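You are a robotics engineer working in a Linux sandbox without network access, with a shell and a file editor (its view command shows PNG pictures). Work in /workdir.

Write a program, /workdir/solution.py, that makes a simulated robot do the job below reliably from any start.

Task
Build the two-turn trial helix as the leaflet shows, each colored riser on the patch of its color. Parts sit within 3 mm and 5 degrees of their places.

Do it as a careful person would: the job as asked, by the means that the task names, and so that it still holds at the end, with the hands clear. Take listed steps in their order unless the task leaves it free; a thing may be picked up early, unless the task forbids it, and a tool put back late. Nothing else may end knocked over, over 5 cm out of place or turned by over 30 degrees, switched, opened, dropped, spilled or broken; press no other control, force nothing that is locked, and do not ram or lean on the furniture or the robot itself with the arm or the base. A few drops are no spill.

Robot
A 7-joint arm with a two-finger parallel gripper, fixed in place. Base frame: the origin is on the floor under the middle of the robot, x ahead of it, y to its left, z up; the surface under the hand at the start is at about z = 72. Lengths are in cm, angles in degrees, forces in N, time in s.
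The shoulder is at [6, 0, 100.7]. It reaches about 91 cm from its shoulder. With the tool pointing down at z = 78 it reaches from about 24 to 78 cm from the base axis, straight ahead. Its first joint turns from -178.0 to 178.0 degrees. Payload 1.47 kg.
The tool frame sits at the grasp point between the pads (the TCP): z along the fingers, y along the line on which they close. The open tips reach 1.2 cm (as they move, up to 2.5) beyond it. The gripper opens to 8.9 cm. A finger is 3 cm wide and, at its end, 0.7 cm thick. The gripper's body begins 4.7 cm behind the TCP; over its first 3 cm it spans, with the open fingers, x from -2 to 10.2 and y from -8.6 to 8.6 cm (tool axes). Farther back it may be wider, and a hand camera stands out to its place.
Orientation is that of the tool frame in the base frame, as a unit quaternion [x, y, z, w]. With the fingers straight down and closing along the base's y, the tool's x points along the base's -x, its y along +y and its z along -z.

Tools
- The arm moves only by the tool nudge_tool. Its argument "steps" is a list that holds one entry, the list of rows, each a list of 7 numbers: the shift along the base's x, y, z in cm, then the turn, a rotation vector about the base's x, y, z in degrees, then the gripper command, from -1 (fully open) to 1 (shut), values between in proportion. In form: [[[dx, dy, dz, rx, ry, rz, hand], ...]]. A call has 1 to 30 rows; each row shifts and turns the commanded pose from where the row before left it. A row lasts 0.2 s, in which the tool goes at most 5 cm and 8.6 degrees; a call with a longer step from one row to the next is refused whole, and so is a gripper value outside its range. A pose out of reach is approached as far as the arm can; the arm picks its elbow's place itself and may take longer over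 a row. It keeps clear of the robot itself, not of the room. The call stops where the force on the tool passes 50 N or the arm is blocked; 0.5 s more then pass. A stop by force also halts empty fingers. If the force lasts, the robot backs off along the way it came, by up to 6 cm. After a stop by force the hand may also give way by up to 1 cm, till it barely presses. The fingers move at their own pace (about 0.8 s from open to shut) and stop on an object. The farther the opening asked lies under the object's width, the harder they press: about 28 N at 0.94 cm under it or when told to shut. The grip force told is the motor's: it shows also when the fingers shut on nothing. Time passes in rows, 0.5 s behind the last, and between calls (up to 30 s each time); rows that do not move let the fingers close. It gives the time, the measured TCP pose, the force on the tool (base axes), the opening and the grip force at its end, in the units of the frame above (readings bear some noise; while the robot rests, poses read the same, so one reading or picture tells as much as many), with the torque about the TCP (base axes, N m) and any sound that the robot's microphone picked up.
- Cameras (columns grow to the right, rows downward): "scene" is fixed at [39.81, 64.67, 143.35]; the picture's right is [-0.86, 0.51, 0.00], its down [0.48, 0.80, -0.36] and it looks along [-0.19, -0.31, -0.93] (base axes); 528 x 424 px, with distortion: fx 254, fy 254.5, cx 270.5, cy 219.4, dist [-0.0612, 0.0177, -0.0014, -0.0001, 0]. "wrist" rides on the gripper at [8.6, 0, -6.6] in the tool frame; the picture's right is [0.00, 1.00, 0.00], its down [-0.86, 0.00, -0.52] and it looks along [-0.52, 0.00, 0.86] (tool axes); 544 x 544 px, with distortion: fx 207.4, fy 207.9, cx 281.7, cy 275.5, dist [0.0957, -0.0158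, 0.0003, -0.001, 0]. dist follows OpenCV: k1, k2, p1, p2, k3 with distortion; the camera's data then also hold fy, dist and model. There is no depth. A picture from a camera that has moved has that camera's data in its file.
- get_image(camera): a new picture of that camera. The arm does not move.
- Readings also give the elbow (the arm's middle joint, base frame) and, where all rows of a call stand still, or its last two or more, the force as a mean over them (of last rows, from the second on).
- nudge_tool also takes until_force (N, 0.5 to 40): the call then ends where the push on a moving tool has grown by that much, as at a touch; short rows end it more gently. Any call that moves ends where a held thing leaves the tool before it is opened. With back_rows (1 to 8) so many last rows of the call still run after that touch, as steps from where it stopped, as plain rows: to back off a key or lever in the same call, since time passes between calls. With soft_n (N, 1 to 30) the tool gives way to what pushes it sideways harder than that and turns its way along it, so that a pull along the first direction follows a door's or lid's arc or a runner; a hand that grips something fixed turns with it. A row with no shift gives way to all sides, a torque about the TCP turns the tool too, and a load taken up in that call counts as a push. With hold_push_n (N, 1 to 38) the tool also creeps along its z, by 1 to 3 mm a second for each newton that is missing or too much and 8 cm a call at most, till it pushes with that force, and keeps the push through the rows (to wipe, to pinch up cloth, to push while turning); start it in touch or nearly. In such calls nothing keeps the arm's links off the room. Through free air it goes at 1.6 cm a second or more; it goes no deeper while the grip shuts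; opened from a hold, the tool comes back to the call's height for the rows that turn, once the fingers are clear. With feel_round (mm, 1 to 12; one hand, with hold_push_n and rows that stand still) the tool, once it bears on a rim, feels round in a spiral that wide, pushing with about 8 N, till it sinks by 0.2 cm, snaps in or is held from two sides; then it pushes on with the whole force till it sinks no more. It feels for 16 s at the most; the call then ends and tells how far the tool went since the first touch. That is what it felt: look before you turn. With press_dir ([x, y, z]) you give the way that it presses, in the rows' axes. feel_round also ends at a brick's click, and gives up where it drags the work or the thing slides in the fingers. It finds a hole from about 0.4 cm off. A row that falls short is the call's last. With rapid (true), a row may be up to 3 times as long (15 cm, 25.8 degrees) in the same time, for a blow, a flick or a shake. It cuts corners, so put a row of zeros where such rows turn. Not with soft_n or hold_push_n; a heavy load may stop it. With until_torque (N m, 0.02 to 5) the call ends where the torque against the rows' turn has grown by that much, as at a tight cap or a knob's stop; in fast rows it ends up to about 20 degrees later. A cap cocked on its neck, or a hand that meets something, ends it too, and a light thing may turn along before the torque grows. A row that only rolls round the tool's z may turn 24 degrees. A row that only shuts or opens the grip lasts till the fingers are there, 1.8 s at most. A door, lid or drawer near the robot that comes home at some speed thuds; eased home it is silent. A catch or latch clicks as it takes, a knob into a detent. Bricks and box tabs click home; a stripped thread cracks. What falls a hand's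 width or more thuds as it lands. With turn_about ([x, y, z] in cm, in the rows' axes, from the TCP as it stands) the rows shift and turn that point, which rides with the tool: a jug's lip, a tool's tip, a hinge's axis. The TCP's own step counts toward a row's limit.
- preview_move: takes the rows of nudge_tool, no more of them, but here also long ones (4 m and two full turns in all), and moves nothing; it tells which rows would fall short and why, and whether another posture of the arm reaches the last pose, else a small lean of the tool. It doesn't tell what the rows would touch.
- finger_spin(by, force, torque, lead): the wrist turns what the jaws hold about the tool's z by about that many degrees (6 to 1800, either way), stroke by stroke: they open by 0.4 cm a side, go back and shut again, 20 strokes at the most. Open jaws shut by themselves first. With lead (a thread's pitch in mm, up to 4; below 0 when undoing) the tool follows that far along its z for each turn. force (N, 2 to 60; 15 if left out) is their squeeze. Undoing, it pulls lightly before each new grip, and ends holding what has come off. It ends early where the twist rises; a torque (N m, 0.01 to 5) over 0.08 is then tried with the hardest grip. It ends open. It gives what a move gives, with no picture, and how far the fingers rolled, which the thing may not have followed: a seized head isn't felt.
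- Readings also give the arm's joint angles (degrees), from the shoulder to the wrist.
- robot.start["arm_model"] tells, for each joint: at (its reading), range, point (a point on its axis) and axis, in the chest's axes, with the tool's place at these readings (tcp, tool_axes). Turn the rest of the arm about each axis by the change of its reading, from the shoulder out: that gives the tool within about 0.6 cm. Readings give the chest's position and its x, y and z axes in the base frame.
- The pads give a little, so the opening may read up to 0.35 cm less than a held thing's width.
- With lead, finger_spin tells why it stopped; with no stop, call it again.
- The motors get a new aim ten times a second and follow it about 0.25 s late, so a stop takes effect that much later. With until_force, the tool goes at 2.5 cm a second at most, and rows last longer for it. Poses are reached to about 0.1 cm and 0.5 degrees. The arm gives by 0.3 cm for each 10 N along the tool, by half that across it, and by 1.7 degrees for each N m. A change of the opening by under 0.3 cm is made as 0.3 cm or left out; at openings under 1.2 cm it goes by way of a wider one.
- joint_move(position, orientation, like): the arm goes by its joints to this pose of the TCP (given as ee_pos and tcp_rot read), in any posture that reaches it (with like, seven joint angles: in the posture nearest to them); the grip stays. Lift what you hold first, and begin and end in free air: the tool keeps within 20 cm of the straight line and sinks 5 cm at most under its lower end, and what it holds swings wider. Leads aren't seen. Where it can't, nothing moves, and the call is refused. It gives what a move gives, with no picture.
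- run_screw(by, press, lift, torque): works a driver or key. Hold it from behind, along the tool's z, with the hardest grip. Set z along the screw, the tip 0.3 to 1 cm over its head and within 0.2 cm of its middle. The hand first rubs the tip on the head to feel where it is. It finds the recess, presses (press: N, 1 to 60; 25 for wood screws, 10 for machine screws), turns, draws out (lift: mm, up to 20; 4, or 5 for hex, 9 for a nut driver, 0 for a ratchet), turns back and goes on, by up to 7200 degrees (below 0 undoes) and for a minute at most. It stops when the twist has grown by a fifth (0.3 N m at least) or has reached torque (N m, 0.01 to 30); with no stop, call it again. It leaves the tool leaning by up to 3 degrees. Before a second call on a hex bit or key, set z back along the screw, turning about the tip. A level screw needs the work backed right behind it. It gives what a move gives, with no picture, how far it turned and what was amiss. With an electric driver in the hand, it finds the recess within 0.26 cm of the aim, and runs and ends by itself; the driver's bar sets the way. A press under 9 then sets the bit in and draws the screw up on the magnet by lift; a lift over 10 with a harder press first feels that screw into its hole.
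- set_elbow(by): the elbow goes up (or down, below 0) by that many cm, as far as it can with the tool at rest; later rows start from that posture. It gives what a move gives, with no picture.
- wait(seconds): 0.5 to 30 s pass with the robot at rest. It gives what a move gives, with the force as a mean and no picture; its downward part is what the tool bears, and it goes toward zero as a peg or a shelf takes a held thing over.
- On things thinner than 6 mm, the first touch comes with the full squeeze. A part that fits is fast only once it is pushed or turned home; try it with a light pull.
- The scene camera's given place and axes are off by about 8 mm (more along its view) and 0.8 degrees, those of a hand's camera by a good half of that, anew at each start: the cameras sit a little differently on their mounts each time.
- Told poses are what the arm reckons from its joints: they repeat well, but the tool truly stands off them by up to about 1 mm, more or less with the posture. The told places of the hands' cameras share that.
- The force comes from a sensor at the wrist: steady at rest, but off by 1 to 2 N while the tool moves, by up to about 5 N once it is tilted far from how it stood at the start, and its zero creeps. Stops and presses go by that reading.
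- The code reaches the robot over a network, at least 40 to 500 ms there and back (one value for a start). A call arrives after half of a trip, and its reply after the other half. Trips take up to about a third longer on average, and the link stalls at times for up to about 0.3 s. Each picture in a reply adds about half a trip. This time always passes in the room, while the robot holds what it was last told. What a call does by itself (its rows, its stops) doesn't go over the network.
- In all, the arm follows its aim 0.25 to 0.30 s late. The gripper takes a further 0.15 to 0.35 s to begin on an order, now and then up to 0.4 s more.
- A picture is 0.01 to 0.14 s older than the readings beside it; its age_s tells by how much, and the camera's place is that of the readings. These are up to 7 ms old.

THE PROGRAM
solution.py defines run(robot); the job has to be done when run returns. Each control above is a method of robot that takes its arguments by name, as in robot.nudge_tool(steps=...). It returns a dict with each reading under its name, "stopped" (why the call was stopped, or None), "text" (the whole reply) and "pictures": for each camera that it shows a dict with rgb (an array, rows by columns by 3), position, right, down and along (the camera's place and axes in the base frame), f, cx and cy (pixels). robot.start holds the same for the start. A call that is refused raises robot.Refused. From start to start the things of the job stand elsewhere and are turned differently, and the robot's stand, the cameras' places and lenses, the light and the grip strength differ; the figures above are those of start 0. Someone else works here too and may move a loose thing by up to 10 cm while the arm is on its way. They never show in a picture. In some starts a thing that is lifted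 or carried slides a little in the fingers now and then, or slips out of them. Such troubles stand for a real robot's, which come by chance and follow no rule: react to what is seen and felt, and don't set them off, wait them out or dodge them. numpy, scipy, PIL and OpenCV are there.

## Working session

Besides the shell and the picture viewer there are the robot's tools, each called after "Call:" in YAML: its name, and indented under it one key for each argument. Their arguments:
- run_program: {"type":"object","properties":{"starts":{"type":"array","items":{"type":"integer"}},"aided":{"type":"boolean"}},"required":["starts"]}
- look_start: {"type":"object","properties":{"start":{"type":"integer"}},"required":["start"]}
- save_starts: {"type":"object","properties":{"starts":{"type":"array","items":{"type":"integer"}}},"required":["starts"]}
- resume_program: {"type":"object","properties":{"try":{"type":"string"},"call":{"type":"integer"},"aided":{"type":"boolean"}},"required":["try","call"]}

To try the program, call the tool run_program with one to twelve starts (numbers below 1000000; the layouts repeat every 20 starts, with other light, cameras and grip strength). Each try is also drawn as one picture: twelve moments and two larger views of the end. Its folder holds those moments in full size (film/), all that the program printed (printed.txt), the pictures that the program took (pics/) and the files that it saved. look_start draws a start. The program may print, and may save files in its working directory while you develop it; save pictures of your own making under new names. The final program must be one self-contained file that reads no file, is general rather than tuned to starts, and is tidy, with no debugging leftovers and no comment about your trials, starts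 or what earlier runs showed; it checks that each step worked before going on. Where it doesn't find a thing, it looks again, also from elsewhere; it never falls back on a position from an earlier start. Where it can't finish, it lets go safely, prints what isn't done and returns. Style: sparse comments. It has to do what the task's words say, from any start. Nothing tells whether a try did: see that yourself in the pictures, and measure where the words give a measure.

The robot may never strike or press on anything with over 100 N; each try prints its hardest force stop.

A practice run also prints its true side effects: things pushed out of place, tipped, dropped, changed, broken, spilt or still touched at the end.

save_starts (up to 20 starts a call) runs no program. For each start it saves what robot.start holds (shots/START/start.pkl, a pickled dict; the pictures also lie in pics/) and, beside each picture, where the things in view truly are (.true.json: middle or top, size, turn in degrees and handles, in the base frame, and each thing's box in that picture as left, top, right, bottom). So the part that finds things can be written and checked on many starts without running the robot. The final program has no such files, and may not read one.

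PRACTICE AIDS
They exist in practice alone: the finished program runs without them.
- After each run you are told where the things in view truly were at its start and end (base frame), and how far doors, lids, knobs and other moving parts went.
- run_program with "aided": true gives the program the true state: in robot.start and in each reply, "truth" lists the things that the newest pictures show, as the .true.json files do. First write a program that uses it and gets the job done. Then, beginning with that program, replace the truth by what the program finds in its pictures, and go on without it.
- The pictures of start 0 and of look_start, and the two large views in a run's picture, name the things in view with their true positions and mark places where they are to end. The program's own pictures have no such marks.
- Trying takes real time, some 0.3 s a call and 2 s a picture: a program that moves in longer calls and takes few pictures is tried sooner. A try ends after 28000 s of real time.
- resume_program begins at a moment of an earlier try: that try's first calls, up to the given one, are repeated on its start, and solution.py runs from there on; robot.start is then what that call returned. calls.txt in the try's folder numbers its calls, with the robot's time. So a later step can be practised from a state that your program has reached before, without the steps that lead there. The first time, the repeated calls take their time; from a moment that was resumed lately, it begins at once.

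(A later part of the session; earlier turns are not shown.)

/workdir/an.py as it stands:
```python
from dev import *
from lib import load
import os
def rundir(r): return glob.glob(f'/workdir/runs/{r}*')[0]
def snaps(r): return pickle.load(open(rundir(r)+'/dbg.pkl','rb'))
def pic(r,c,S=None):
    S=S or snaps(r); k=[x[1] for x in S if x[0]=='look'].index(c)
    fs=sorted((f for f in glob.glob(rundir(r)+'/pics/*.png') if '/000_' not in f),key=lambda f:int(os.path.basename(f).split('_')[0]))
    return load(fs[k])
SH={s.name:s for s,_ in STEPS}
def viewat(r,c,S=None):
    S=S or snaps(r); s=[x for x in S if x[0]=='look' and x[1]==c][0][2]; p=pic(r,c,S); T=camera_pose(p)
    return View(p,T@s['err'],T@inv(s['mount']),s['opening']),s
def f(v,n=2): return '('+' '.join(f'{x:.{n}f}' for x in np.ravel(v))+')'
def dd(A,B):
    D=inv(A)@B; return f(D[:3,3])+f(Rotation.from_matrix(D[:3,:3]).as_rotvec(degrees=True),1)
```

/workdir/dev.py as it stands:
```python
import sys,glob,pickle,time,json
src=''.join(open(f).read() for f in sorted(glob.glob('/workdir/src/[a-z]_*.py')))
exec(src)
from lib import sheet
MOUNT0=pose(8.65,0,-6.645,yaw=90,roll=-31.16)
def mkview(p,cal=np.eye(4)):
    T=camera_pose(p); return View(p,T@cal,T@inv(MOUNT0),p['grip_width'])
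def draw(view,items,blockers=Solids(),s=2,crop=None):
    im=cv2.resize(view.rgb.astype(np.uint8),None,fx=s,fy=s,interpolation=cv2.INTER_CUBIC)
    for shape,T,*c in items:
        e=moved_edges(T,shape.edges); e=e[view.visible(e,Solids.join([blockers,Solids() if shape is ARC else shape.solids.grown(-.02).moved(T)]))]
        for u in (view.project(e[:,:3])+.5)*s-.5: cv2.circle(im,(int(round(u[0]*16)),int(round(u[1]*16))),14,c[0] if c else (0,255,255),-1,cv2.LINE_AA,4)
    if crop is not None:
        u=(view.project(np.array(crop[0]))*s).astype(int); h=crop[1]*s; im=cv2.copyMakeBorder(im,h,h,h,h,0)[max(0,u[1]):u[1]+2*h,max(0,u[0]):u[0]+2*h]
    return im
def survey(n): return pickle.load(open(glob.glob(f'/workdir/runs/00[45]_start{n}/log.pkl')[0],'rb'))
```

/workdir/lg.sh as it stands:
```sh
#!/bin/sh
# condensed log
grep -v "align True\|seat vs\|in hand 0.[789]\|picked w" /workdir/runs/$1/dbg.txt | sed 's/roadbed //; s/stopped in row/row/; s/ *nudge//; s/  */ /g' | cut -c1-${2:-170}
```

Call:
run_program:
  starts: [81,82,83,84,85,86,88,89,90,92,93,96]

```text
start 81: the program ran to its end; ended at 2160 s after 1229 calls; force stops 0; side effects: none; picture: runs/022_start81/film.png
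truly, at the start (base frame, cm): helix baseboard middle [38.6, 33.8, 72.8], turned -42.0 degrees; red riser middle [30.0, 41.5, 74.3], turned 48.0 degrees; yellow riser middle [30.9, 25.2, 74.8], turned -42.0 degrees; green riser middle [46.6, 42.7, 75.4], turned -42.0 degrees; blue riser middle [47.2, 26.1, 75.9], turned 48.0 degrees; arch riser middle [3.7, 48.7, 75.2], turned -133.0 degrees; arch riser middle [9.9, 46.7, 75.5], turned 45.0 degrees; arch riser middle [45.5, 10.4, 75.5], turned 42.0 degrees; arch riser middle [51.2, 4.1, 75.5], turned 42.0 degrees; arch riser middle [56.9, -2.3, 75.5], turned 42.0 degrees; roadbed arc middle [15.8, 52.5, 74.2], turned -45.0 degrees; roadbed arc middle [57.3, 9.6, 74.2], turned -48.0 degrees; roadbed arc middle [20.1, 56.8, 74.2], turned -45.0 degrees; roadbed arc middle [61.9, 13.7, 74.2], turned -48.0 degrees; roadbed arc middle [24.4, 61.2, 74.2], turned -45.0 degrees; roadbed arc middle [66.4, 17.8, 74.2], turned -48.0 degrees
truly, at the end (base frame, cm): helix baseboard middle [38.6, 33.8, 72.8], turned -42.0 degrees; red riser middle [26.7, 33.1, 74.3], turned 3.0 degrees; yellow riser middle [39.3, 21.9, 74.8], turned 93.0 degrees; green riser middle [50.6, 34.5, 75.4], turned 3.0 degrees; arch riser middle [26.8, 33.2, 81.6], turned -177.0 degrees; arch riser middle [38.0, 45.8, 80.5], turned 94.0 degrees; arch riser middle [26.7, 33.2, 77.2], turned 3.0 degrees; arch riser middle [39.4, 21.8, 78.3], turned 93.0 degrees; arch riser middle [50.6, 34.4, 79.4], turned 3.0 degrees; roadbed arc middle [31.6, 26.0, 75.3], turned 138.0 degrees; roadbed arc middle [30.8, 40.8, 78.6], turned 48.0 degrees; roadbed arc middle [46.5, 26.9, 76.4], turned -132.0 degrees; roadbed arc middle [45.7, 41.6, 81.9], turned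 -42.0 degrees; roadbed arc middle [45.6, 41.7, 77.5], turned -42.0 degrees; roadbed arc middle [46.5, 26.8, 80.8], turned -132.0 degrees; roadbed arc middle [45.7, 52.3, 72.6], turned -56.0 degrees
Trying again: the part has slipped out of the fingers.
Trying again: the part has slipped out of the fingers.
Trying again: the part has slipped out of the fingers.
^^^^^^^^^^^^^^^^^^^
  File "solution.py", line 1323, in look_down
    return self.look_from(tool, 30)
           ~~~~~~~~~~~~~~^^^^^^^^^^
  File "solution.py", line 1317, in look_from
    return self.arm.look()
           ~~~~~~~~~~~~~^^
  File "solution.py", line 965, in look
    return self.view_of(self.robot.get_image(camera="wrist")["pictures"]["wrist"])
                        ~~~~~~~~~~~~~~~~~~~~^^^^^^^^^^^^^^^^
  File "solution.py", line 1876, in get_image
    if _tm.time()-_ST['t0']>_LIMIT[0]: raise _Timeout()
                                       ^^^^^^^^^^^^^^^^
<run_path>._Timeout

start 82: the program ran to its end; ended at 1652 s after 905 calls; force stops 0; side effects: none; picture: runs/022_start82/film.png
truly, at the start (base frame, cm): helix baseboard middle [43.9, 30.3, 72.8], turned -44.0 degrees; red riser middle [35.6, 38.3, 74.3], turned 46.0 degrees; yellow riser middle [36.0, 22.0, 74.8], turned -44.0 degrees; green riser middle [52.2, 39.0, 75.4], turned -44.0 degrees; blue riser middle [52.2, 22.4, 75.9], turned 46.0 degrees; arch riser middle [2.9, 55.0, 75.2], turned 22.0 degrees; arch riser middle [9.7, 42.5, 75.2], turned -121.0 degrees; arch riser middle [49.8, 6.7, 75.5], turned 45.0 degrees; arch riser middle [57.9, -2.2, 75.5], turned -148.0 degrees; arch riser middle [63.9, -8.5, 75.2], turned -8.0 degrees; roadbed arc middle [19.3, 49.0, 74.2], turned -45.0 degrees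; roadbed arc middle [61.7, 6.6, 74.2], turned -45.0 degrees; roadbed arc middle [23.6, 53.3, 74.2], turned -45.0 degrees; roadbed arc middle [66.0, 10.9, 74.2], turned -45.0 degrees; roadbed arc middle [27.9, 57.6, 74.2], turned -45.0 degrees; roadbed arc middle [70.3, 15.2, 74.2], turned -45.0 degrees
truly, at the end (base frame, cm): helix baseboard middle [43.9, 30.4, 72.8], turned -44.0 degrees; red riser middle [31.9, 30.1, 74.3], turned 2.0 degrees; yellow riser middle [44.2, 18.4, 74.8], turned 91.0 degrees; green riser middle [55.9, 30.7, 75.4], turned 1.0 degrees; blue riser middle [43.7, 42.4, 75.9], turned 91.0 degrees; arch riser middle [32.0, 30.2, 81.6], turned -178.0 degrees; arch riser middle [43.7, 42.4, 80.5], turned -89.0 degrees; arch riser middle [32.0, 30.1, 77.2], turned 2.0 degrees; arch riser middle [44.3, 18.4, 78.3], turned -89.0 degrees; arch riser middle [56.0, 30.7, 79.4], turned 1.0 degrees; roadbed arc middle [36.4, 37.7, 83.0], turned 46.0 degrees; roadbed arc middle [51.2, 38.0, 77.5], turned -44.0 degrees; roadbed arc middle [51.2, 38.1, 81.9], turned -44.0 degrees; roadbed arc middle [36.7, 22.8, 79.7], turned 136.0 degrees; roadbed arc middle [51.6, 23.2, 80.8], turned -134.0 degrees; roadbed arc middle [36.4, 37.7, 78.6], turned 46.0 degrees
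Trying again: the part has slipped out of the fingers.
Trying again: the part has slipped out of the fingers.
Trying again: the part has slipped out of the fingers.
Trying again: the part has slipped out of the fingers.
Trying again: the part has slipped out of the fingers.
The helix is built.

start 83: the program ran to its end; ended at 1326 s after 802 calls; force stops 0; side effects: none; picture: runs/022_start83/film.png
truly, at the start (base frame, cm): helix baseboard middle [43.1, 37.5, 72.8], turned -45.0 degrees; red riser middle [35.0, 45.6, 74.3], turned 45.0 degrees; yellow riser middle [35.0, 29.4, 74.8], turned -45.0 degrees; green riser middle [51.6, 46.0, 75.4], turned -45.0 degrees; blue riser middle [51.3, 29.4, 75.9], turned 45.0 degrees; arch riser middle [2.2, 56.9, 75.2], turned -53.0 degrees; arch riser middle [14.5, 46.1, 75.5], turned -165.0 degrees; arch riser middle [50.6, 12.1, 75.5], turned 47.0 degrees; arch riser middle [55.3, 2.4, 75.2], turned -125.0 degrees; arch riser middle [63.0, 0.5, 75.5], turned 47.0 degrees; roadbed arc middle [19.5, 56.6, 74.2], turned -48.0 degrees; roadbed arc middle [62.5, 12.4, 74.2], turned -43.0 degrees; roadbed arc middle [24.0, 60.7, 74.2], turned -48.0 degrees; roadbed arc middle [66.6, 16.8, 74.2], turned -43.0 degrees; roadbed arc middle [28.5, 64.8, 74.2], turned -48.0 degrees; roadbed arc middle [70.8, 21.3, 74.2], turned -43.0 degrees
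truly, at the end (base frame, cm): helix baseboard middle [43.2, 37.5, 72.8], turned -45.0 degrees; yellow riser middle [43.2, 25.6, 74.8], turned -90.0 degrees; green riser middle [55.2, 37.6, 75.4], turned 180.0 degrees; blue riser middle [43.2, 49.6, 75.9], turned 90.0 degrees; arch riser middle [43.2, 49.6, 80.5], turned -90.0 degrees; arch riser middle [55.2, 37.6, 79.4], turned -180.0 degrees; arch riser middle [31.2, 37.6, 77.2], turned 0.0 degrees; arch riser middle [31.3, 37.6, 81.6], turned 0.0 degrees; arch riser middle [43.2, 25.6, 78.3], turned 90.0 degrees; roadbed arc middle [50.6, 30.2, 80.8], turned -135.0 degrees; roadbed arc middle [35.8, 30.2, 75.3], turned 135.0 degrees; roadbed arc middle [35.8, 30.2, 79.7], turned 135.0 degrees; roadbed arc middle [50.6, 30.2, 76.4], turned -135.0 degrees; roadbed arc middle [50.7, 45.0, 81.9], turned -45.0 degrees; roadbed arc middle [50.6, 45.0, 77.5], turned -45.0 degrees; roadbed arc middle [35.8, 45.1, 83.0], turned 45.0 degrees
Trying again: the part has slipped out of the fingers.
Trying again: the part has slipped out of the fingers.
Trying again: the part has slipped out of the fingers.
The helix is built.

start 84: the program ran to its end; ended at 1066 s after 682 calls; force stops 0; side effects: none; picture: runs/022_start84/film.png
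truly, at the start (base frame, cm): helix baseboard middle [49.2, 23.1, 72.8], turned -44.0 degrees; red riser middle [40.8, 31.0, 74.3], turned 46.0 degrees; yellow riser middle [41.2, 14.8, 74.8], turned -44.0 degrees; green riser middle [57.4, 31.8, 75.4], turned -44.0 degrees; blue riser middle [57.5, 15.2, 75.9], turned 46.0 degrees; arch riser middle [13.6, 41.2, 75.5], turned 45.0 degrees; arch riser middle [19.6, 35.1, 75.5], turned 45.0 degrees; arch riser middle [56.9, -0.3, 75.5], turned 45.0 degrees; arch riser middle [61.6, -6.6, 75.5], turned -67.0 degrees; arch riser middle [67.0, -14.9, 75.2], turned -142.0 degrees; roadbed arc middle [25.5, 41.0, 74.2], turned -45.0 degrees; roadbed arc middle [68.8, -0.5, 74.2], turned -45.0 degrees; roadbed arc middle [29.8, 45.2, 74.2], turned -45.0 degrees; roadbed arc middle [73.1, 3.8, 74.2], turned -45.0 degrees; roadbed arc middle [34.2, 49.5, 74.2], turned -45.0 degrees; roadbed arc middle [77.4, 8.2, 74.2], turned -45.0 degrees
truly, at the end (base frame, cm): helix baseboard middle [49.2, 23.1, 72.8], turned -44.0 degrees; red riser middle [37.2, 22.8, 74.3], turned 1.0 degrees; yellow riser middle [49.5, 11.1, 74.8], turned 92.0 degrees; green riser middle [61.2, 23.4, 75.4], turned 1.0 degrees; blue riser middle [48.9, 35.2, 75.9], turned 91.0 degrees; arch riser middle [49.5, 11.1, 78.3], turned 92.0 degrees; arch riser middle [37.2, 22.8, 77.2], turned 1.0 degrees; arch riser middle [48.9, 35.2, 80.5], turned 91.0 degrees; arch riser middle [61.2, 23.4, 79.4], turned 1.0 degrees; arch riser middle [37.2, 22.8, 81.6], turned -179.0 degrees; roadbed arc middle [56.8, 15.9, 76.4], turned -134.0 degrees; roadbed arc middle [41.6, 30.4, 83.0], turned 47.0 degrees; roadbed arc middle [41.6, 30.4, 78.6], turned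 47.0 degrees; roadbed arc middle [56.5, 30.7, 81.9], turned -44.0 degrees; roadbed arc middle [56.5, 30.8, 77.5], turned -43.0 degrees; roadbed arc middle [42.0, 15.5, 79.7], turned 137.0 degrees
Trying again: the part has slipped out of the fingers.
The helix is built.

start 85: the program ran to its end; ended at 978 s after 623 calls; force stops 0; side effects: none; picture: runs/022_start85/film.png
truly, at the start (base frame, cm): helix baseboard middle [38.9, 33.5, 72.8], turned -43.0 degrees; red riser middle [30.4, 41.3, 74.3], turned 47.0 degrees; yellow riser middle [31.1, 25.1, 74.8], turned -43.0 degrees; green riser middle [47.0, 42.4, 75.4], turned -43.0 degrees; blue riser middle [47.3, 25.8, 75.9], turned 47.0 degrees; arch riser middle [9.9, 68.3, 74.9], turned -137.0 degrees; arch riser middle [5.6, 52.9, 75.5], turned -45.0 degrees; arch riser middle [44.6, 8.9, 75.5], turned -59.0 degrees; arch riser middle [52.0, 1.0, 75.5], turned 7.0 degrees; arch riser middle [57.9, -5.8, 75.2], turned 54.0 degrees; roadbed arc middle [15.7, 52.5, 74.2], turned -45.0 degrees; roadbed arc middle [58.2, 10.1, 74.2], turned -45.0 degrees; roadbed arc middle [20.1, 56.9, 74.2], turned -45.0 degrees; roadbed arc middle [62.5, 14.4, 74.2], turned -45.0 degrees; roadbed arc middle [24.4, 61.2, 74.2], turned -45.0 degrees; roadbed arc middle [66.8, 18.8, 74.2], turned -45.0 degrees
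truly, at the end (base frame, cm): helix baseboard middle [38.9, 33.6, 72.8], turned -43.0 degrees; red riser middle [26.9, 33.1, 74.3], turned 2.0 degrees; yellow riser middle [39.4, 21.6, 74.8], turned 92.0 degrees; green riser middle [50.9, 34.1, 75.4], turned 2.0 degrees; blue riser middle [38.4, 45.6, 75.9], turned 92.0 degrees; arch riser middle [39.4, 21.6, 78.3], turned -88.0 degrees; arch riser middle [27.0, 33.1, 81.6], turned -177.0 degrees; arch riser middle [50.9, 34.1, 79.4], turned 2.0 degrees; arch riser middle [27.0, 33.1, 77.2], turned 3.0 degrees; arch riser middle [38.4, 45.6, 80.5], turned 93.0 degrees; roadbed arc middle [31.2, 40.7, 83.0], turned 48.0 degrees; roadbed arc middle [46.7, 26.5, 76.4], turned -133.0 degrees; roadbed arc middle [46.0, 41.4, 81.9], turned -43.0 degrees; roadbed arc middle [31.2, 40.7, 78.6], turned 48.0 degrees; roadbed arc middle [46.7, 26.5, 80.8], turned -132.0 degrees; roadbed arc middle [46.0, 41.3, 77.5], turned -42.0 degrees
Trying again: the part has slipped out of the fingers.
The helix is built.

start 86: the program ran to its end; ended at 2205 s after 1239 calls; force stops 0; side effects: none; picture: runs/022_start86/film.png
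truly, at the start (base frame, cm): helix baseboard middle [50.3, 23.3, 72.8], turned -44.0 degrees; red riser middle [42.1, 31.4, 74.3], turned 46.0 degrees; yellow riser middle [42.3, 15.1, 74.8], turned -44.0 degrees; green riser middle [58.7, 31.9, 75.4], turned -44.0 degrees; blue riser middle [58.5, 15.3, 75.9], turned 46.0 degrees; arch riser middle [12.9, 42.2, 75.5], turned 48.0 degrees; arch riser middle [20.5, 36.1, 75.5], turned 45.0 degrees; arch riser middle [56.6, -2.3, 75.5], turned 142.0 degrees; arch riser middle [62.3, -7.2, 75.5], turned 44.0 degrees; arch riser middle [68.2, -13.3, 75.5], turned 44.0 degrees; roadbed arc middle [26.4, 41.9, 74.2], turned -45.0 degrees; roadbed arc middle [68.3, -1.5, 74.2], turned -46.0 degrees; roadbed arc middle [30.7, 46.3, 74.2], turned -45.0 degrees; roadbed arc middle [72.6, 2.8, 74.2], turned -46.0 degrees; roadbed arc middle [35.0, 50.6, 74.2], turned -45.0 degrees; roadbed arc middle [77.0, 7.0, 74.2], turned -46.0 degrees
truly, at the end (base frame, cm): helix baseboard middle [50.3, 23.3, 72.8], turned -44.0 degrees; red riser middle [38.4, 23.2, 74.3], turned 1.0 degrees; yellow riser middle [50.5, 11.3, 74.8], turned 91.0 degrees; green riser middle [62.4, 23.5, 75.4], turned 1.0 degrees; blue riser middle [50.2, 35.3, 75.9], turned 90.0 degrees; arch riser middle [62.4, 23.5, 79.4], turned 1.0 degrees; arch riser middle [38.4, 23.2, 77.2], turned 1.0 degrees; arch riser middle [50.5, 11.4, 78.3], turned -89.0 degrees; arch riser middle [38.4, 23.2, 81.6], turned 0.0 degrees; arch riser middle [50.2, 35.3, 80.5], turned 90.0 degrees; roadbed arc middle [40.7, 32.4, 73.5], turned 48.0 degrees; roadbed arc middle [57.7, 30.9, 81.9], turned -44.0 degrees; roadbed arc middle [57.7, 30.9, 77.5], turned -44.0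 degrees; roadbed arc middle [57.9, 16.1, 80.8], turned -134.0 degrees; roadbed arc middle [57.9, 16.0, 76.4], turned -135.0 degrees; roadbed arc middle [42.8, 30.7, 78.6], turned 46.0 degrees
Trying again: the part has slipped out of the fingers.
Trying again: the part has slipped out of the fingers.
Trying again: the part has slipped out of the fingers.
Trying again: the part has slipped out of the fingers.
Trying again: the part has slipped out of the fingers.
^^^^^^^^^^^^^^^^^^^
  File "solution.py", line 1323, in look_down
    return self.look_from(tool, 30)
           ~~~~~~~~~~~~~~^^^^^^^^^^
  File "solution.py", line 1317, in look_from
    return self.arm.look()
           ~~~~~~~~~~~~~^^
  File "solution.py", line 965, in look
    return self.view_of(self.robot.get_image(camera="wrist")["pictures"]["wrist"])
                        ~~~~~~~~~~~~~~~~~~~~^^^^^^^^^^^^^^^^
  File "solution.py", line 1876, in get_image
    if _tm.time()-_ST['t0']>_LIMIT[0]: raise _Timeout()
                                       ^^^^^^^^^^^^^^^^
<run_path>._Timeout

start 88: the program ran to its end; ended at 1372 s after 785 calls; force stops 0; side effects: none; picture: runs/022_start88/film.png
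truly, at the start (base frame, cm): helix baseboard middle [51.0, 29.6, 72.8], turned -134.0 degrees; red riser middle [59.0, 37.9, 74.3], turned -44.0 degrees; yellow riser middle [42.7, 37.5, 74.8], turned -134.0 degrees; green riser middle [59.7, 21.3, 75.4], turned -134.0 degrees; blue riser middle [43.1, 21.2, 75.9], turned -44.0 degrees; arch riser middle [10.5, 44.4, 75.5], turned 46.0 degrees; arch riser middle [16.6, 38.5, 75.5], turned 46.0 degrees; arch riser middle [51.6, 1.2, 75.5], turned -48.0 degrees; arch riser middle [59.4, -2.8, 75.5], turned 45.0 degrees; arch riser middle [65.4, -8.8, 75.5], turned 45.0 degrees; roadbed arc middle [22.4, 44.4, 74.2], turned -44.0 degrees; roadbed arc middle [65.3, 3.1, 74.2], turned -45.0 degrees; roadbed arc middle [26.7, 48.8, 74.2], turned -44.0 degrees; roadbed arc middle [69.6, 7.4, 74.2], turned -45.0 degrees; roadbed arc middle [30.9, 53.1, 74.2], turned -44.0 degrees; roadbed arc middle [73.9, 11.7, 74.2], turned -45.0 degrees
truly, at the end (base frame, cm): helix baseboard middle [51.1, 29.6, 72.8], turned -134.0 degrees; red riser middle [50.8, 41.6, 74.3], turned 91.0 degrees; yellow riser middle [39.1, 29.3, 74.8], turned -179.0 degrees; green riser middle [51.4, 17.6, 75.4], turned -89.0 degrees; blue riser middle [63.1, 29.9, 75.9], turned 1.0 degrees; arch riser middle [39.1, 29.3, 78.3], turned 1.0 degrees; arch riser middle [50.8, 41.7, 77.2], turned 91.0 degrees; arch riser middle [63.1, 29.9, 80.5], turned 1.0 degrees; arch riser middle [51.4, 17.6, 79.4], turned 91.0 degrees; arch riser middle [50.9, 41.7, 81.6], turned 91.0 degrees; roadbed arc middle [58.4, 37.3, 83.0], turned -44.0 degrees; roadbed arc middle [58.7, 22.4, 77.5], turned -134.0 degrees; roadbed arc middle [58.7, 22.4, 81.9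], turned -133.0 degrees; roadbed arc middle [58.4, 37.2, 78.6], turned -44.0 degrees; roadbed arc middle [43.9, 22.0, 76.4], turned 137.0 degrees; roadbed arc middle [43.5, 36.8, 79.7], turned 47.0 degrees
Trying again: the part has slipped out of the fingers.
Trying again: the part has slipped out of the fingers.
Trying again: the part has slipped out of the fingers.
The helix is built.

start 89: the program ran to its end; ended at 1101 s after 675 calls; force stops 0; side effects: none; picture: runs/022_start89/film.png
truly, at the start (base frame, cm): helix baseboard middle [48.0, 33.5, 72.8], turned 47.0 degrees; red riser middle [40.1, 25.1, 74.3], turned 137.0 degrees; yellow riser middle [56.3, 25.6, 74.8], turned 47.0 degrees; green riser middle [39.3, 41.7, 75.4], turned 47.0 degrees; blue riser middle [55.9, 41.8, 75.9], turned 137.0 degrees; arch riser middle [10.7, 56.7, 75.2], turned -13.0 degrees; arch riser middle [19.9, 46.4, 75.2], turned -117.0 degrees; arch riser middle [58.1, 12.3, 75.5], turned 42.0 degrees; arch riser middle [62.4, 6.9, 75.5], turned -120.0 degrees; arch riser middle [69.6, -0.2, 75.5], turned 42.0 degrees; roadbed arc middle [28.6, 55.9, 74.2], turned -46.0 degrees; roadbed arc middle [70.0, 11.6, 74.2], turned -48.0 degrees; roadbed arc middle [33.0, 60.1, 74.2], turned -46.0 degrees; roadbed arc middle [74.5, 15.8, 74.2], turned -48.0 degrees; roadbed arc middle [37.4, 64.3, 74.2], turned -46.0 degrees; roadbed arc middle [79.0, 19.9, 74.2], turned -48.0 degrees
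truly, at the end (base frame, cm): helix baseboard middle [48.0, 33.5, 72.8], turned 47.0 degrees; red riser middle [48.4, 21.5, 74.3], turned -88.0 degrees; yellow riser middle [60.0, 33.8, 74.8], turned 1.0 degrees; green riser middle [47.7, 45.5, 75.4], turned 92.0 degrees; blue riser middle [36.0, 33.1, 75.9], turned -178.0 degrees; arch riser middle [48.4, 21.6, 81.6], turned -89.0 degrees; arch riser middle [36.1, 33.2, 80.5], turned -178.0 degrees; arch riser middle [47.7, 45.5, 79.4], turned 91.0 degrees; arch riser middle [60.1, 33.8, 78.3], turned -179.0 degrees; arch riser middle [48.4, 21.5, 77.2], turned 92.0 degrees; roadbed arc middle [55.7, 26.3, 75.3], turned -134.0 degrees; roadbed arc middle [40.9, 25.8, 78.6], turned 137.0 degrees; roadbed arc middle [55.2, 41.1, 76.4], turned -43.0 degrees; roadbed arc middle [40.4, 40.7, 77.5], turned 47.0 degrees; roadbed arc middle [55.7, 26.3, 79.7], turned -133.0 degrees; roadbed arc middle [55.3, 41.2, 80.8], turned -44.0 degrees
Trying again: the part has slipped out of the fingers.
Trying again: the part has slipped out of the fingers.
Trying again: the arch riser is no longer in its place.
The helix is built.

start 90: the program ran to its end; ended at 1137 s after 722 calls; force stops 0; side effects: none; picture: runs/022_start90/film.png
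truly, at the start (base frame, cm): helix baseboard middle [51.0, 29.9, 72.8], turned -45.0 degrees; red riser middle [42.9, 38.0, 74.3], turned 45.0 degrees; yellow riser middle [42.8, 21.8, 74.8], turned -45.0 degrees; green riser middle [59.5, 38.3, 75.4], turned -45.0 degrees; blue riser middle [59.1, 21.7, 75.9], turned 45.0 degrees; arch riser middle [24.6, 33.0, 75.5], turned -47.0 degrees; arch riser middle [20.1, 42.1, 75.5], turned 43.0 degrees; arch riser middle [56.9, 6.7, 75.5], turned 45.0 degrees; arch riser middle [62.9, 0.7, 75.5], turned 45.0 degrees; arch riser middle [66.3, -8.1, 75.2], turned 73.0 degrees; roadbed arc middle [26.2, 47.7, 74.2], turned -47.0 degrees; roadbed arc middle [68.8, 6.6, 74.2], turned -45.0 degrees; roadbed arc middle [30.7, 51.9, 74.2], turned -47.0 degrees; roadbed arc middle [73.1, 10.9, 74.2], turned -45.0 degrees; roadbed arc middle [35.1, 56.0, 74.2], turned -47.0 degrees; roadbed arc middle [77.4, 15.2, 74.2], turned -45.0 degrees
truly, at the end (base frame, cm): helix baseboard middle [51.0, 29.9, 72.8], turned -45.0 degrees; yellow riser middle [51.0, 17.9, 74.8], turned 90.0 degrees; green riser middle [63.0, 29.9, 75.4], turned 0.0 degrees; blue riser middle [51.1, 41.9, 75.9], turned 89.0 degrees; arch riser middle [51.1, 42.0, 80.5], turned -91.0 degrees; arch riser middle [39.1, 30.0, 77.2], turned -1.0 degrees; arch riser middle [51.0, 18.0, 78.3], turned 90.0 degrees; arch riser middle [63.0, 29.9, 79.4], turned 0.0 degrees; arch riser middle [39.2, 30.0, 81.6], turned -1.0 degrees; roadbed arc middle [43.7, 37.5, 83.0], turned 45.0 degrees; roadbed arc middle [58.4, 22.5, 76.4], turned -135.0 degrees; roadbed arc middle [58.5, 37.4, 81.9], turned -45.0 degrees; roadbed arc middle [58.5, 37.3, 77.5], turned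 -45.0 degrees; roadbed arc middle [58.5, 22.6, 80.8], turned -135.0 degrees; roadbed arc middle [43.7, 37.4, 78.6], turned 45.0 degrees; roadbed arc middle [43.7, 22.6, 75.3], turned 135.0 degrees
Trying again: the part has slipped out of the fingers.
Trying again: the part has slipped out of the fingers.
Trying again: the fingers missed the track bumper.
Trying again: the track bumper is no longer in its place.
The helix is built.

start 92: the program ran to its end; ended at 1066 s after 702 calls; force stops 0; side effects: none; picture: runs/022_start92/film.png
truly, at the start (base frame, cm): helix baseboard middle [46.1, 26.2, 72.8], turned -42.0 degrees; red riser middle [37.5, 33.9, 74.3], turned 48.0 degrees; yellow riser middle [38.3, 17.6, 74.8], turned -42.0 degrees; green riser middle [54.1, 35.0, 75.4], turned -42.0 degrees; blue riser middle [54.6, 18.4, 75.9], turned 48.0 degrees; arch riser middle [10.5, 43.2, 75.5], turned 47.0 degrees; arch riser middle [14.7, 59.3, 75.2], turned 97.0 degrees; arch riser middle [53.4, 3.2, 75.5], turned 45.0 degrees; arch riser middle [57.8, -4.9, 75.5], turned 5.0 degrees; arch riser middle [65.4, -8.8, 75.5], turned 45.0 degrees; roadbed arc middle [23.3, 45.4, 74.2], turned -43.0 degrees; roadbed arc middle [65.3, 3.1, 74.2], turned -45.0 degrees; roadbed arc middle [27.5, 49.8, 74.2], turned -43.0 degrees; roadbed arc middle [69.6, 7.4, 74.2], turned -45.0 degrees; roadbed arc middle [31.6, 54.3, 74.2], turned -43.0 degrees; roadbed arc middle [73.9, 11.7, 74.2], turned -45.0 degrees
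truly, at the end (base frame, cm): helix baseboard middle [46.1, 26.2, 72.8], turned -42.0 degrees; red riser middle [34.2, 25.6, 74.3], turned 3.0 degrees; yellow riser middle [46.7, 14.2, 74.8], turned 93.0 degrees; green riser middle [58.1, 26.8, 75.4], turned 3.0 degrees; blue riser middle [45.5, 38.1, 75.9], turned 93.0 degrees; arch riser middle [34.2, 25.6, 81.6], turned -177.0 degrees; arch riser middle [45.6, 38.2, 80.5], turned 93.0 degrees; arch riser middle [46.8, 14.2, 78.3], turned 93.0 degrees; arch riser middle [34.2, 25.6, 77.2], turned 3.0 degrees; arch riser middle [58.1, 26.8, 79.4], turned 3.0 degrees; roadbed arc middle [53.9, 19.1, 80.8], turned -132.0 degrees; roadbed arc middle [38.4, 33.2, 78.6], turned 48.0 degrees; roadbed arc middle [39.1, 18.4, 79.7], turned 137.0 degrees; roadbed arc middle [53.1, 33.9, 77.5], turned -42.0 degrees; roadbed arc middle [53.9, 19.1, 76.4], turned -133.0 degrees; roadbed arc middle [53.2, 33.9, 81.9], turned -42.0 degrees
Trying again: the part has slipped out of the fingers.
Trying again: the part has slipped out of the fingers.
The helix is built.

start 93: the program ran to its end; ended at 1744 s after 931 calls; force stops 0; side effects: none; picture: runs/022_start93/film.png
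truly, at the start (base frame, cm): helix baseboard middle [42.2, 31.5, 72.8], turned -47.0 degrees; red riser middle [34.4, 39.9, 74.3], turned 43.0 degrees; yellow riser middle [33.7, 23.7, 74.8], turned -47.0 degrees; green riser middle [51.0, 39.6, 75.4], turned -47.0 degrees; blue riser middle [50.0, 23.0, 75.9], turned 43.0 degrees; arch riser middle [4.0, 48.7, 75.5], turned -108.0 degrees; arch riser middle [10.4, 44.9, 75.5], turned 46.0 degrees; arch riser middle [53.1, 1.2, 75.5], turned -122.0 degrees; arch riser middle [58.2, -2.1, 75.5], turned 52.0 degrees; arch riser middle [61.4, -9.5, 75.5], turned -26.0 degrees; roadbed arc middle [16.2, 50.9, 74.2], turned -44.0 degrees; roadbed arc middle [63.3, 4.4, 74.2], turned -38.0 degrees; roadbed arc middle [20.5, 55.3, 74.2], turned -44.0 degrees; roadbed arc middle [67.0, 9.2, 74.2], turned -38.0 degrees; roadbed arc middle [24.7, 59.6, 74.2], turned -44.0 degrees; roadbed arc middle [70.8, 14.1, 74.2], turned -38.0 degrees
truly, at the end (base frame, cm): helix baseboard middle [42.2, 31.5, 72.8], turned -47.0 degrees; red riser middle [30.2, 32.0, 74.3], turned -3.0 degrees; yellow riser middle [41.7, 19.5, 74.8], turned 88.0 degrees; green riser middle [54.2, 31.0, 75.4], turned -2.0 degrees; blue riser middle [42.7, 43.5, 75.9], turned 87.0 degrees; arch riser middle [30.2, 32.0, 77.2], turned 177.0 degrees; arch riser middle [54.2, 31.0, 79.4], turned -2.0 degrees; arch riser middle [30.2, 32.1, 81.6], turned 177.0 degrees; arch riser middle [42.8, 43.5, 80.5], turned 88.0 degrees; arch riser middle [41.8, 19.5, 78.3], turned 88.0 degrees; roadbed arc middle [35.1, 39.3, 83.0], turned 42.0 degrees; roadbed arc middle [49.9, 38.6, 77.5], turned -47.0 degrees; roadbed arc middle [50.0, 38.6, 81.9], turned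 -48.0 degrees; roadbed arc middle [34.5, 24.4, 79.7], turned 133.0 degrees; roadbed arc middle [49.3, 23.8, 80.8], turned -137.0 degrees; roadbed arc middle [35.1, 39.2, 78.6], turned 42.0 degrees
Trying again: the part has slipped out of the fingers.
Trying again: the part has slipped out of the fingers.
The helix is built.

start 96: the program ran to its end; ended at 1821 s after 1041 calls; force stops 0; side effects: none; picture: runs/022_start96/film.png
truly, at the start (base frame, cm): helix baseboard middle [50.2, 37.5, 72.8], turned -45.0 degrees; red riser middle [42.1, 45.6, 74.3], turned 45.0 degrees; yellow riser middle [42.1, 29.4, 74.8], turned -45.0 degrees; green riser middle [58.7, 46.0, 75.4], turned -45.0 degrees; blue riser middle [58.3, 29.4, 75.9], turned 45.0 degrees; arch riser middle [12.5, 60.0, 75.2], turned -93.0 degrees; arch riser middle [19.0, 48.9, 75.5], turned -100.0 degrees; arch riser middle [56.8, 13.6, 75.5], turned 44.0 degrees; arch riser middle [62.8, 7.5, 75.5], turned 44.0 degrees; arch riser middle [67.3, -1.0, 75.5], turned -68.0 degrees; roadbed arc middle [27.8, 57.0, 74.2], turned -45.0 degrees; roadbed arc middle [68.7, 13.3, 74.2], turned -46.0 degrees; roadbed arc middle [32.1, 61.3, 74.2], turned -45.0 degrees; roadbed arc middle [73.1, 17.6, 74.2], turned -46.0 degrees; roadbed arc middle [36.4, 65.6, 74.2], turned -45.0 degrees; roadbed arc middle [77.4, 21.8, 74.2], turned -46.0 degrees
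truly, at the end (base frame, cm): helix baseboard middle [50.4, 37.8, 72.8], turned -44.0 degrees; red riser middle [38.4, 37.7, 74.3], turned 1.0 degrees; yellow riser middle [50.5, 25.8, 74.8], turned 91.0 degrees; green riser middle [62.8, 38.2, 75.8], turned -5.0 degrees; blue riser middle [50.3, 49.8, 75.9], turned 90.0 degrees; arch riser middle [12.5, 60.0, 75.2], turned -93.0 degrees; arch riser middle [19.0, 48.9, 75.5], turned -100.0 degrees; arch riser middle [56.8, 13.6, 75.5], turned 44.0 degrees; arch riser middle [62.8, 7.5, 75.5], turned 44.0 degrees; arch riser middle [67.3, -1.0, 75.5], turned -68.0 degrees; roadbed arc middle [59.6, 28.9, 73.5], turned -133.0 degrees; roadbed arc middle [68.7, 13.3, 74.2], turned -46.0 degrees; roadbed arc middle [18.9, 72.9, 72.5], turned 45.0 degrees; roadbed arc middle [73.1, 17.6, 74.2], turned -46.0 degrees; roadbed arc middle [43.1, 30.3, 75.3], turned 135.0 degrees; roadbed arc middle [77.4, 21.8, 74.2], turned -46.0 degrees
Trying again: the part has slipped out of the fingers.
Trying again: the part has slipped out of the fingers.
Trying again: the roadbed arc does not go onto its pins.
Trying again: the roadbed arc is no longer in its place.
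Trying again: there is no way to hold the roadbed arc.
Trying again: the roadbed arc does not go onto its pins.
Trying again: the roadbed arc is no longer in its place.
Trying again: the roadbed arc does not go onto its pins.
Trying again: the roadbed arc is no longer in its place.
Trying again: the roadbed arc does not go onto its pins.
Trying again: the roadbed arc is no longer in its place.
Trying again: the roadbed arc does not go onto its pins.
Trying again: the roadbed arc is no longer in its place.
Trying again: the roadbed arc does not go onto its pins.
Stopped: one step has failed too often.
Not built in: roadbed arc (part 6), roadbed arc (part 7), feeder terminal (part 8), arch riser (part 9), roadbed arc (part 10), arch riser (part 11), arch riser (part 12), arch riser (part 13), roadbed arc (part 14), roadbed arc (part 15), roadbed arc (part 16), arch riser (part 17), roadbed arc (part 18), track bumper (part 19).
```

```bash
cd /workdir; for s in 81 86; do echo == $s; ./lg.sh 022_start$s 140 | awk '/DROP/{n=NR} {a[NR]=$0} END{for(i=n-3;i<n+14;i++) print a[i]}'; done; echo == 96;  ./lg.sh 022_start96 150 | grep -v "^\[.*\] [0-9]* F\|in hand" | sed -n '10,62p'; grep -h DROP runs/022*/dbg.txt | awk '{print $(NF-1),$NF}' | sort | uniq -c; for r in 015 016 019 021; do for d in runs/${r}_*; do grep -B30 "slipped" $d/dbg.txt | grep "=== step" | tail -1; done; done
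```

```text
== 81
[794 1299s] === step 14 arc
[800 1307s] inspect 0.87 (-0.04 -0.04 0.03)(0.1 0.1 -0.0) lean 0.4 at (8.1 -31.6 1.2)
[800 1307s] hold roadbe 2.0 (-0.1 -0.0 0.4) leans 0 0 w 4.1 
[808 1317s] DROP 14 arc
[809 1322s] !!! insert the part has slipped out of the fingers
[810 1324s] search (3.7 -21.0 13.6)
[831 1346s] RECOGNISE arc 0.87/1092 (3.9 -22.7 2.9) up (-0.03 -0.21 0.98)
[831 1346s] RECOGNISE arc 0.29/490 (-0.5 -14.3 4.2) up (-0.95 -0.00 0.30)
[831 1346s] === step 14 arc
[841 1389s] inspect 0.90 (0.03 0.02 0.02)(-0.0 0.0 -0.1) lean 12.4 at (5.0 -23.6 1.9)
[841 1389s] hold roadbe 5.8 (-1.2 5.1 1.3) leans 7 8 w 4.1 
[854 1412s] inserted (-0.01 0.02 -0.02)(-0.1 0.2 -0.2)
[858 1417s] confirm (0.02 0.03 -0.01)(-0.0 0.1 -0.3) 0.90/156
[858 1417s] === step 15 arc
[864 1424s] inspect 0.91 (0.10 0.08 -0.07)(-0.2 -0.2 0.6) lean 0.3 at (2.2 -30.9 1.2)
[864 1424s] hold roadbe 0.2 (-0.1 0.0 0.4) leans 0 0 w 4.1 
[877 1444s] inserted (0.06 -0.04 0.01)(-0.2 0.0 -0.1)
== 86
[805 1369s] === step 12 arch riser
[811 1376s] inspect 0.92 (-0.04 -0.01 -0.02)(-0.1 -0.0 -0.0) lean 0.4 at (-13.7 -38.5 0.7)
[811 1376s] hold arch r 0.1 (-0.0 0.0 2.6) leans 0 0 w 4.0 
[821 1388s] DROP 12 arch riser
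[822 1393s] !!! insert the part has slipped out of the fingers
[823 1394s] search (1.4 -17.5 12.3)
[841 1412s] RECOGNISE arc 0.00/112 (-1.1 -10.8 2.5) up (-0.23 -0.04 0.97)
[841 1412s] RECOGNISE arch riser 0.77/609 (-0.5 -26.5 5.2) up (0.01 0.06 1.00)
[841 1412s] === step 12 arch riser
[847 1448s] inspect 0.86 (0.01 -0.01 -0.02)(-0.1 0.1 -0.1) lean 3.0 at (-0.5 -26.4 3.0)
[847 1448s] hold arch r 0.2 (-0.0 0.0 2.6) leans 3 0 w 4.0 
[861 1467s] inserted (-0.00 -0.03 0.01)(0.1 0.1 -0.1)
[865 1472s] confirm (-0.03 -0.02 -0.01)(0.0 -0.1 -0.3) 0.92/83
[865 1472s] === step 13 arc
[871 1480s] inspect 0.72 (-0.06 -0.00 -0.05)(-0.4 1.2 0.0) lean 1.5 at (14.6 -30.7 1.2)
[871 1480s] hold roadbe 4.0 (-0.4 2.8 0.6) leans 16 16 w 4.1 
[887 1507s] inserted (0.02 -0.04 -0.05)(-0.1 -0.0 -0.3)
== 96
[ 76 133s] confirm (0.03 0.02 -0.02)(-0.0 0.0 -0.1) 0.79/70
[ 76 133s] === step 1 yellow riser
[ 82 142s] inspect 0.87 (0.02 -0.01 -0.01)(0.0 0.1 0.1) lean 0.1 at (-11.5 0.0 0.9)
[ 82 142s] hold yellow 0.7 (1.0 0.0 0.7) leans 0 0 w 4.0 
[ 96 167s] inserted (0.01 0.02 -0.05)(0.1 -0.1 0.1)
[100 172s] confirm (-0.03 0.01 -0.02)(-0.1 -0.1 0.2) 0.82/76
[100 172s] === step 2 green riser
[106 184s] inspect 0.81 (-0.01 -0.03 -0.04)(0.1 -0.1 -0.3) lean 0.5 at (12.0 -0.0 0.9)
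[106 184s] hold green 1.0 (0.0 0.0 1.8) leans 1 0 w 4.0 
[128 216s] inserted (0.16 -0.06 -0.07)(-0.0 -0.1 0.1)
[132 222s] confirm (0.10 -0.02 -0.05)(0.1 -0.0 0.1) 0.82/82
[132 222s] === step 3 blue riser
[138 230s] inspect 0.87 (-0.02 0.03 -0.02)(-0.0 -0.0 -0.1) lean 0.3 at (-0.0 -11.5 0.9)
[138 230s] hold blue r 0.1 (-0.0 0.0 2.9) leans 0 0 w 4.0 
[152 252s] inserted (-0.06 0.02 -0.09)(-0.1 -0.0 0.1)
[156 258s] confirm (-0.07 0.03 -0.12)(0.0 -0.2 -0.2) 0.84/86
[156 258s] === step 4 arc
[163 278s] inspect 0.65 (0.02 -0.03 -0.08)(0.1 0.8 0.0) lean 2.1 at (11.7 29.6 1.1)
[163 278s] hold roadbe 5.3 (0.1 0.1 0.4) leans 9 11 w 4.1 
[171 290s] DROP 4 arc
[172 299s] !!! insert the part has slipped out of the fingers
[173 300s] search (-6.1 7.5 10.9)
[199 333s] RECOGNISE arc 0.59/1092 (-3.6 11.1 3.7) up (0.12 0.21 0.97)
[199 333s] === step 4 arc
[208 374s] inspect 0.64 (-0.03 -0.05 -0.11)(-0.0 1.7 0.1) lean 13.3 at (-4.3 9.8 2.7)
[208 374s] hold roadbe 0.8 (-0.1 -0.0 0.4) leans 13 0 w 4.1 
[221 397s] inserted (-0.08 0.02 0.01)(-0.1 0.3 -0.1)
[225 403s] confirm (-0.10 -0.01 -0.03)(-0.6 -0.0 0.3) 0.66/152
[225 403s] === step 5 arc
[234 424s] inspect 0.65 (-0.02 -0.00 -0.05)(-0.4 1.4 0.3) lean 1.6 at (5.5 29.6 1.1)
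[234 424s] hold roadbe 2.1 (-0.1 -0.0 0.4) leans 2 0 w 4.1 
[242 436s] DROP 5 arc
[243 443s] !!! insert the part has slipped out of the fingers
[244 444s] search (0.4 -8.9 9.6)
[263 468s] RECOGNISE arc 0.68/1081 (0.7 -4.0 3.0) up (-0.21 -0.24 0.95)
[263 468s] === step 5 arc
[272 509s] inspect 0.67 (-0.02 0.02 -0.07)(-0.1 1.0 0.4) lean 19.2 at (0.7 -5.1 1.7)
[272 509s] hold roadbe 1.4 (-0.1 0.1 0.7) leans 14 8 w 4.1 
[359 631s] !!! insert the arc does not go onto its pins
[360 633s] set down
[365 642s] === step 5 arc
[371 652s] !!! inspect the arc is no longer in its place
[372 654s] search (1.0 -5.5 5.6)
[390 676s] RECOGNISE arc 0.72/1088 (0.7 -2.8 1.5) up (-0.06 -0.07 1.00)
[390 676s] === step 5 arc
[396 705s] inspect 0.65 (-0.05 0.01 -0.09)(0.0 1.5 0.1) lean 6.3 at (0.6 -4.1 0.3)
[404 728s] inspect 0.68 (0.01 0.02 -0.07)(-0.5 0.1 0.2) lean 6.6 at (0.7 -4.1 0.2)
[404 728s] hold roadbe 18.6 (-2.8 7.7 1.2) leans 0 7 w 4.1 PARK (2.8 48.6 -0.0) lean 0 -> 0
[409 748s] set down
[418 769s] === step 5 arc
[427 787s] inspect 0.59 (0.03 -0.20 -0.55)(-4.0 3.2 0.6) lean 5.1 at (3.0 48.6 -0.6)
[427 787s] !!! advance there is no way to hold the arc
[428 792s] === step 5 arc
     10 arch riser
      4 feeder terminal
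     13 roadbed arc
      1 track bumper
[352   673s] === step 11 arch riser
[505   742s] === step 17 roadbed arc
[160   276s] === step 3 blue riser
[ 99   147s] === step 2 green riser
[570   837s] === step 18 track bumper
[335   506s] === step 10 arch riser
[103   170s] === step 2 green riser
[318   463s] === step 10 arch riser
```

```bash
cd /workdir && for s in 81 86; do echo == $s; ./lg.sh 022_start$s 140 | tail -60 | awk '/slipped/{n=NR} {a[NR]=$0} END{for(i=n-5;i<n+16;i++) print a[i]}'; done; python3 - <<'E'
from an import *
for r in ('022_start81','022_start86','022_start96'):
    print(r,[x[1] for x in snaps(r) if x[0]=='look' and (x[1]>880 and x[1]<960 if r[-2:]!='96' else 240<x[1]<400)])
E
```

```text
== 81






[991 1615s] RECOGNISE arc 0.36/232 (-13.0 -4.7 3.8) up (-0.85 -0.31 0.43)
[991 1615s] search (-3.4 16.9 0.0)
[1022 1678s] RECOGNISE arc 0.31/278 (6.5 24.6 4.0) up (-0.83 -0.38 0.41)
[1022 1678s] search (17.3 0.2 0.0)
[1045 1724s] RECOGNISE arc 0.00/1 (12.4 -0.5 4.1) up (-0.94 -0.06 0.34)
[1045 1724s] search (16.1 -14.8 0.0)
[1065 1768s] RECOGNISE arc 0.50/114 (6.9 -7.8 8.3) up (-0.38 0.02 0.92)
[1065 1768s] search (18.5 15.1 0.0)
[1083 1816s] RECOGNISE arc 0.41/1021 (18.4 7.1 0.6) up (-0.02 -0.05 1.00)
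[1083 1816s] search (-7.1 -27.9 0.0)
[1115 1882s] RECOGNISE arc 0.27/347 (-5.6 -16.6 4.5) up (-0.80 -0.47 0.37)
[1115 1882s] search (-2.2 31.9 0.0)
[1150 1951s] RECOGNISE arc 0.27/338 (-2.0 16.5 3.9) up (-0.83 0.30 0.46)
[1150 1951s] search (14.8 -29.7 0.0)
[1175 2010s] RECOGNISE arc 0.29/426 (6.2 -16.3 3.7) up (-0.88 0.25 0.41)
== 86






[996 1653s] RECOGNISE arc 0.30/61 (-2.2 -15.9 4.2) up (-0.91 0.25 0.34)
[996 1653s] search (-5.7 1.2 0.0)
[1022 1703s] RECOGNISE arc 0.24/175 (-14.3 -2.5 3.6) up (-0.88 0.23 0.42)
[1022 1703s] search (-5.9 -13.8 0.0)
[1051 1758s] RECOGNISE arc 0.51/77 (-0.6 -10.9 5.9) up (-0.48 0.17 0.86)
[1051 1758s] search (16.3 0.8 0.0)
[1075 1813s] RECOGNISE arc 0.00/0 (12.7 1.4 6.3) up (0.93 -0.29 0.25)
[1075 1813s] search (-5.4 16.2 0.0)
[1100 1868s] RECOGNISE arc 0.30/101 (-3.4 10.0 4.8) up (0.08 -0.04 1.00)
[1100 1868s] search (16.1 -14.2 0.0)
[1125 1926s] RECOGNISE arc 0.38/124 (5.5 -9.0 7.8) up (-0.41 -0.07 0.91)
[1125 1926s] search (16.6 15.8 0.0)
[1150 1981s] RECOGNISE arc 0.23/479 (6.7 25.5 3.5) up (-0.80 -0.14 0.58)
[1150 1981s] search (-6.2 -28.8 0.0)
[1174 2038s] RECOGNISE arc 0.22/315 (-4.0 -16.5 4.1) up (-0.81 -0.43 0.40)
022_start81 [881, 888, 892, 904, 906, 910, 914, 917, 922, 927, 930, 933, 938, 941, 946, 951, 954, 958]
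022_start86 [882, 884, 887, 891, 896, 899, 907, 909, 912, 916, 921, 924, 932, 934, 937, 941, 945, 948]
022_start96 [248, 251, 254, 257, 260, 263, 269, 272, 280, 282, 305, 307, 309, 331, 333, 335, 358, 368, 371, 375, 378, 381, 384, 387, 390, 393, 396]
```

```bash
cd /workdir && python3 - <<'E'
import cv2,numpy as np
ims=[cv2.imread(f'runs/022_start{s}/film.png')[600:,:] for s in (81,86,96)]
cv2.imwrite('v/a.png',np.vstack(ims))
E
```

```text
(no output)
```

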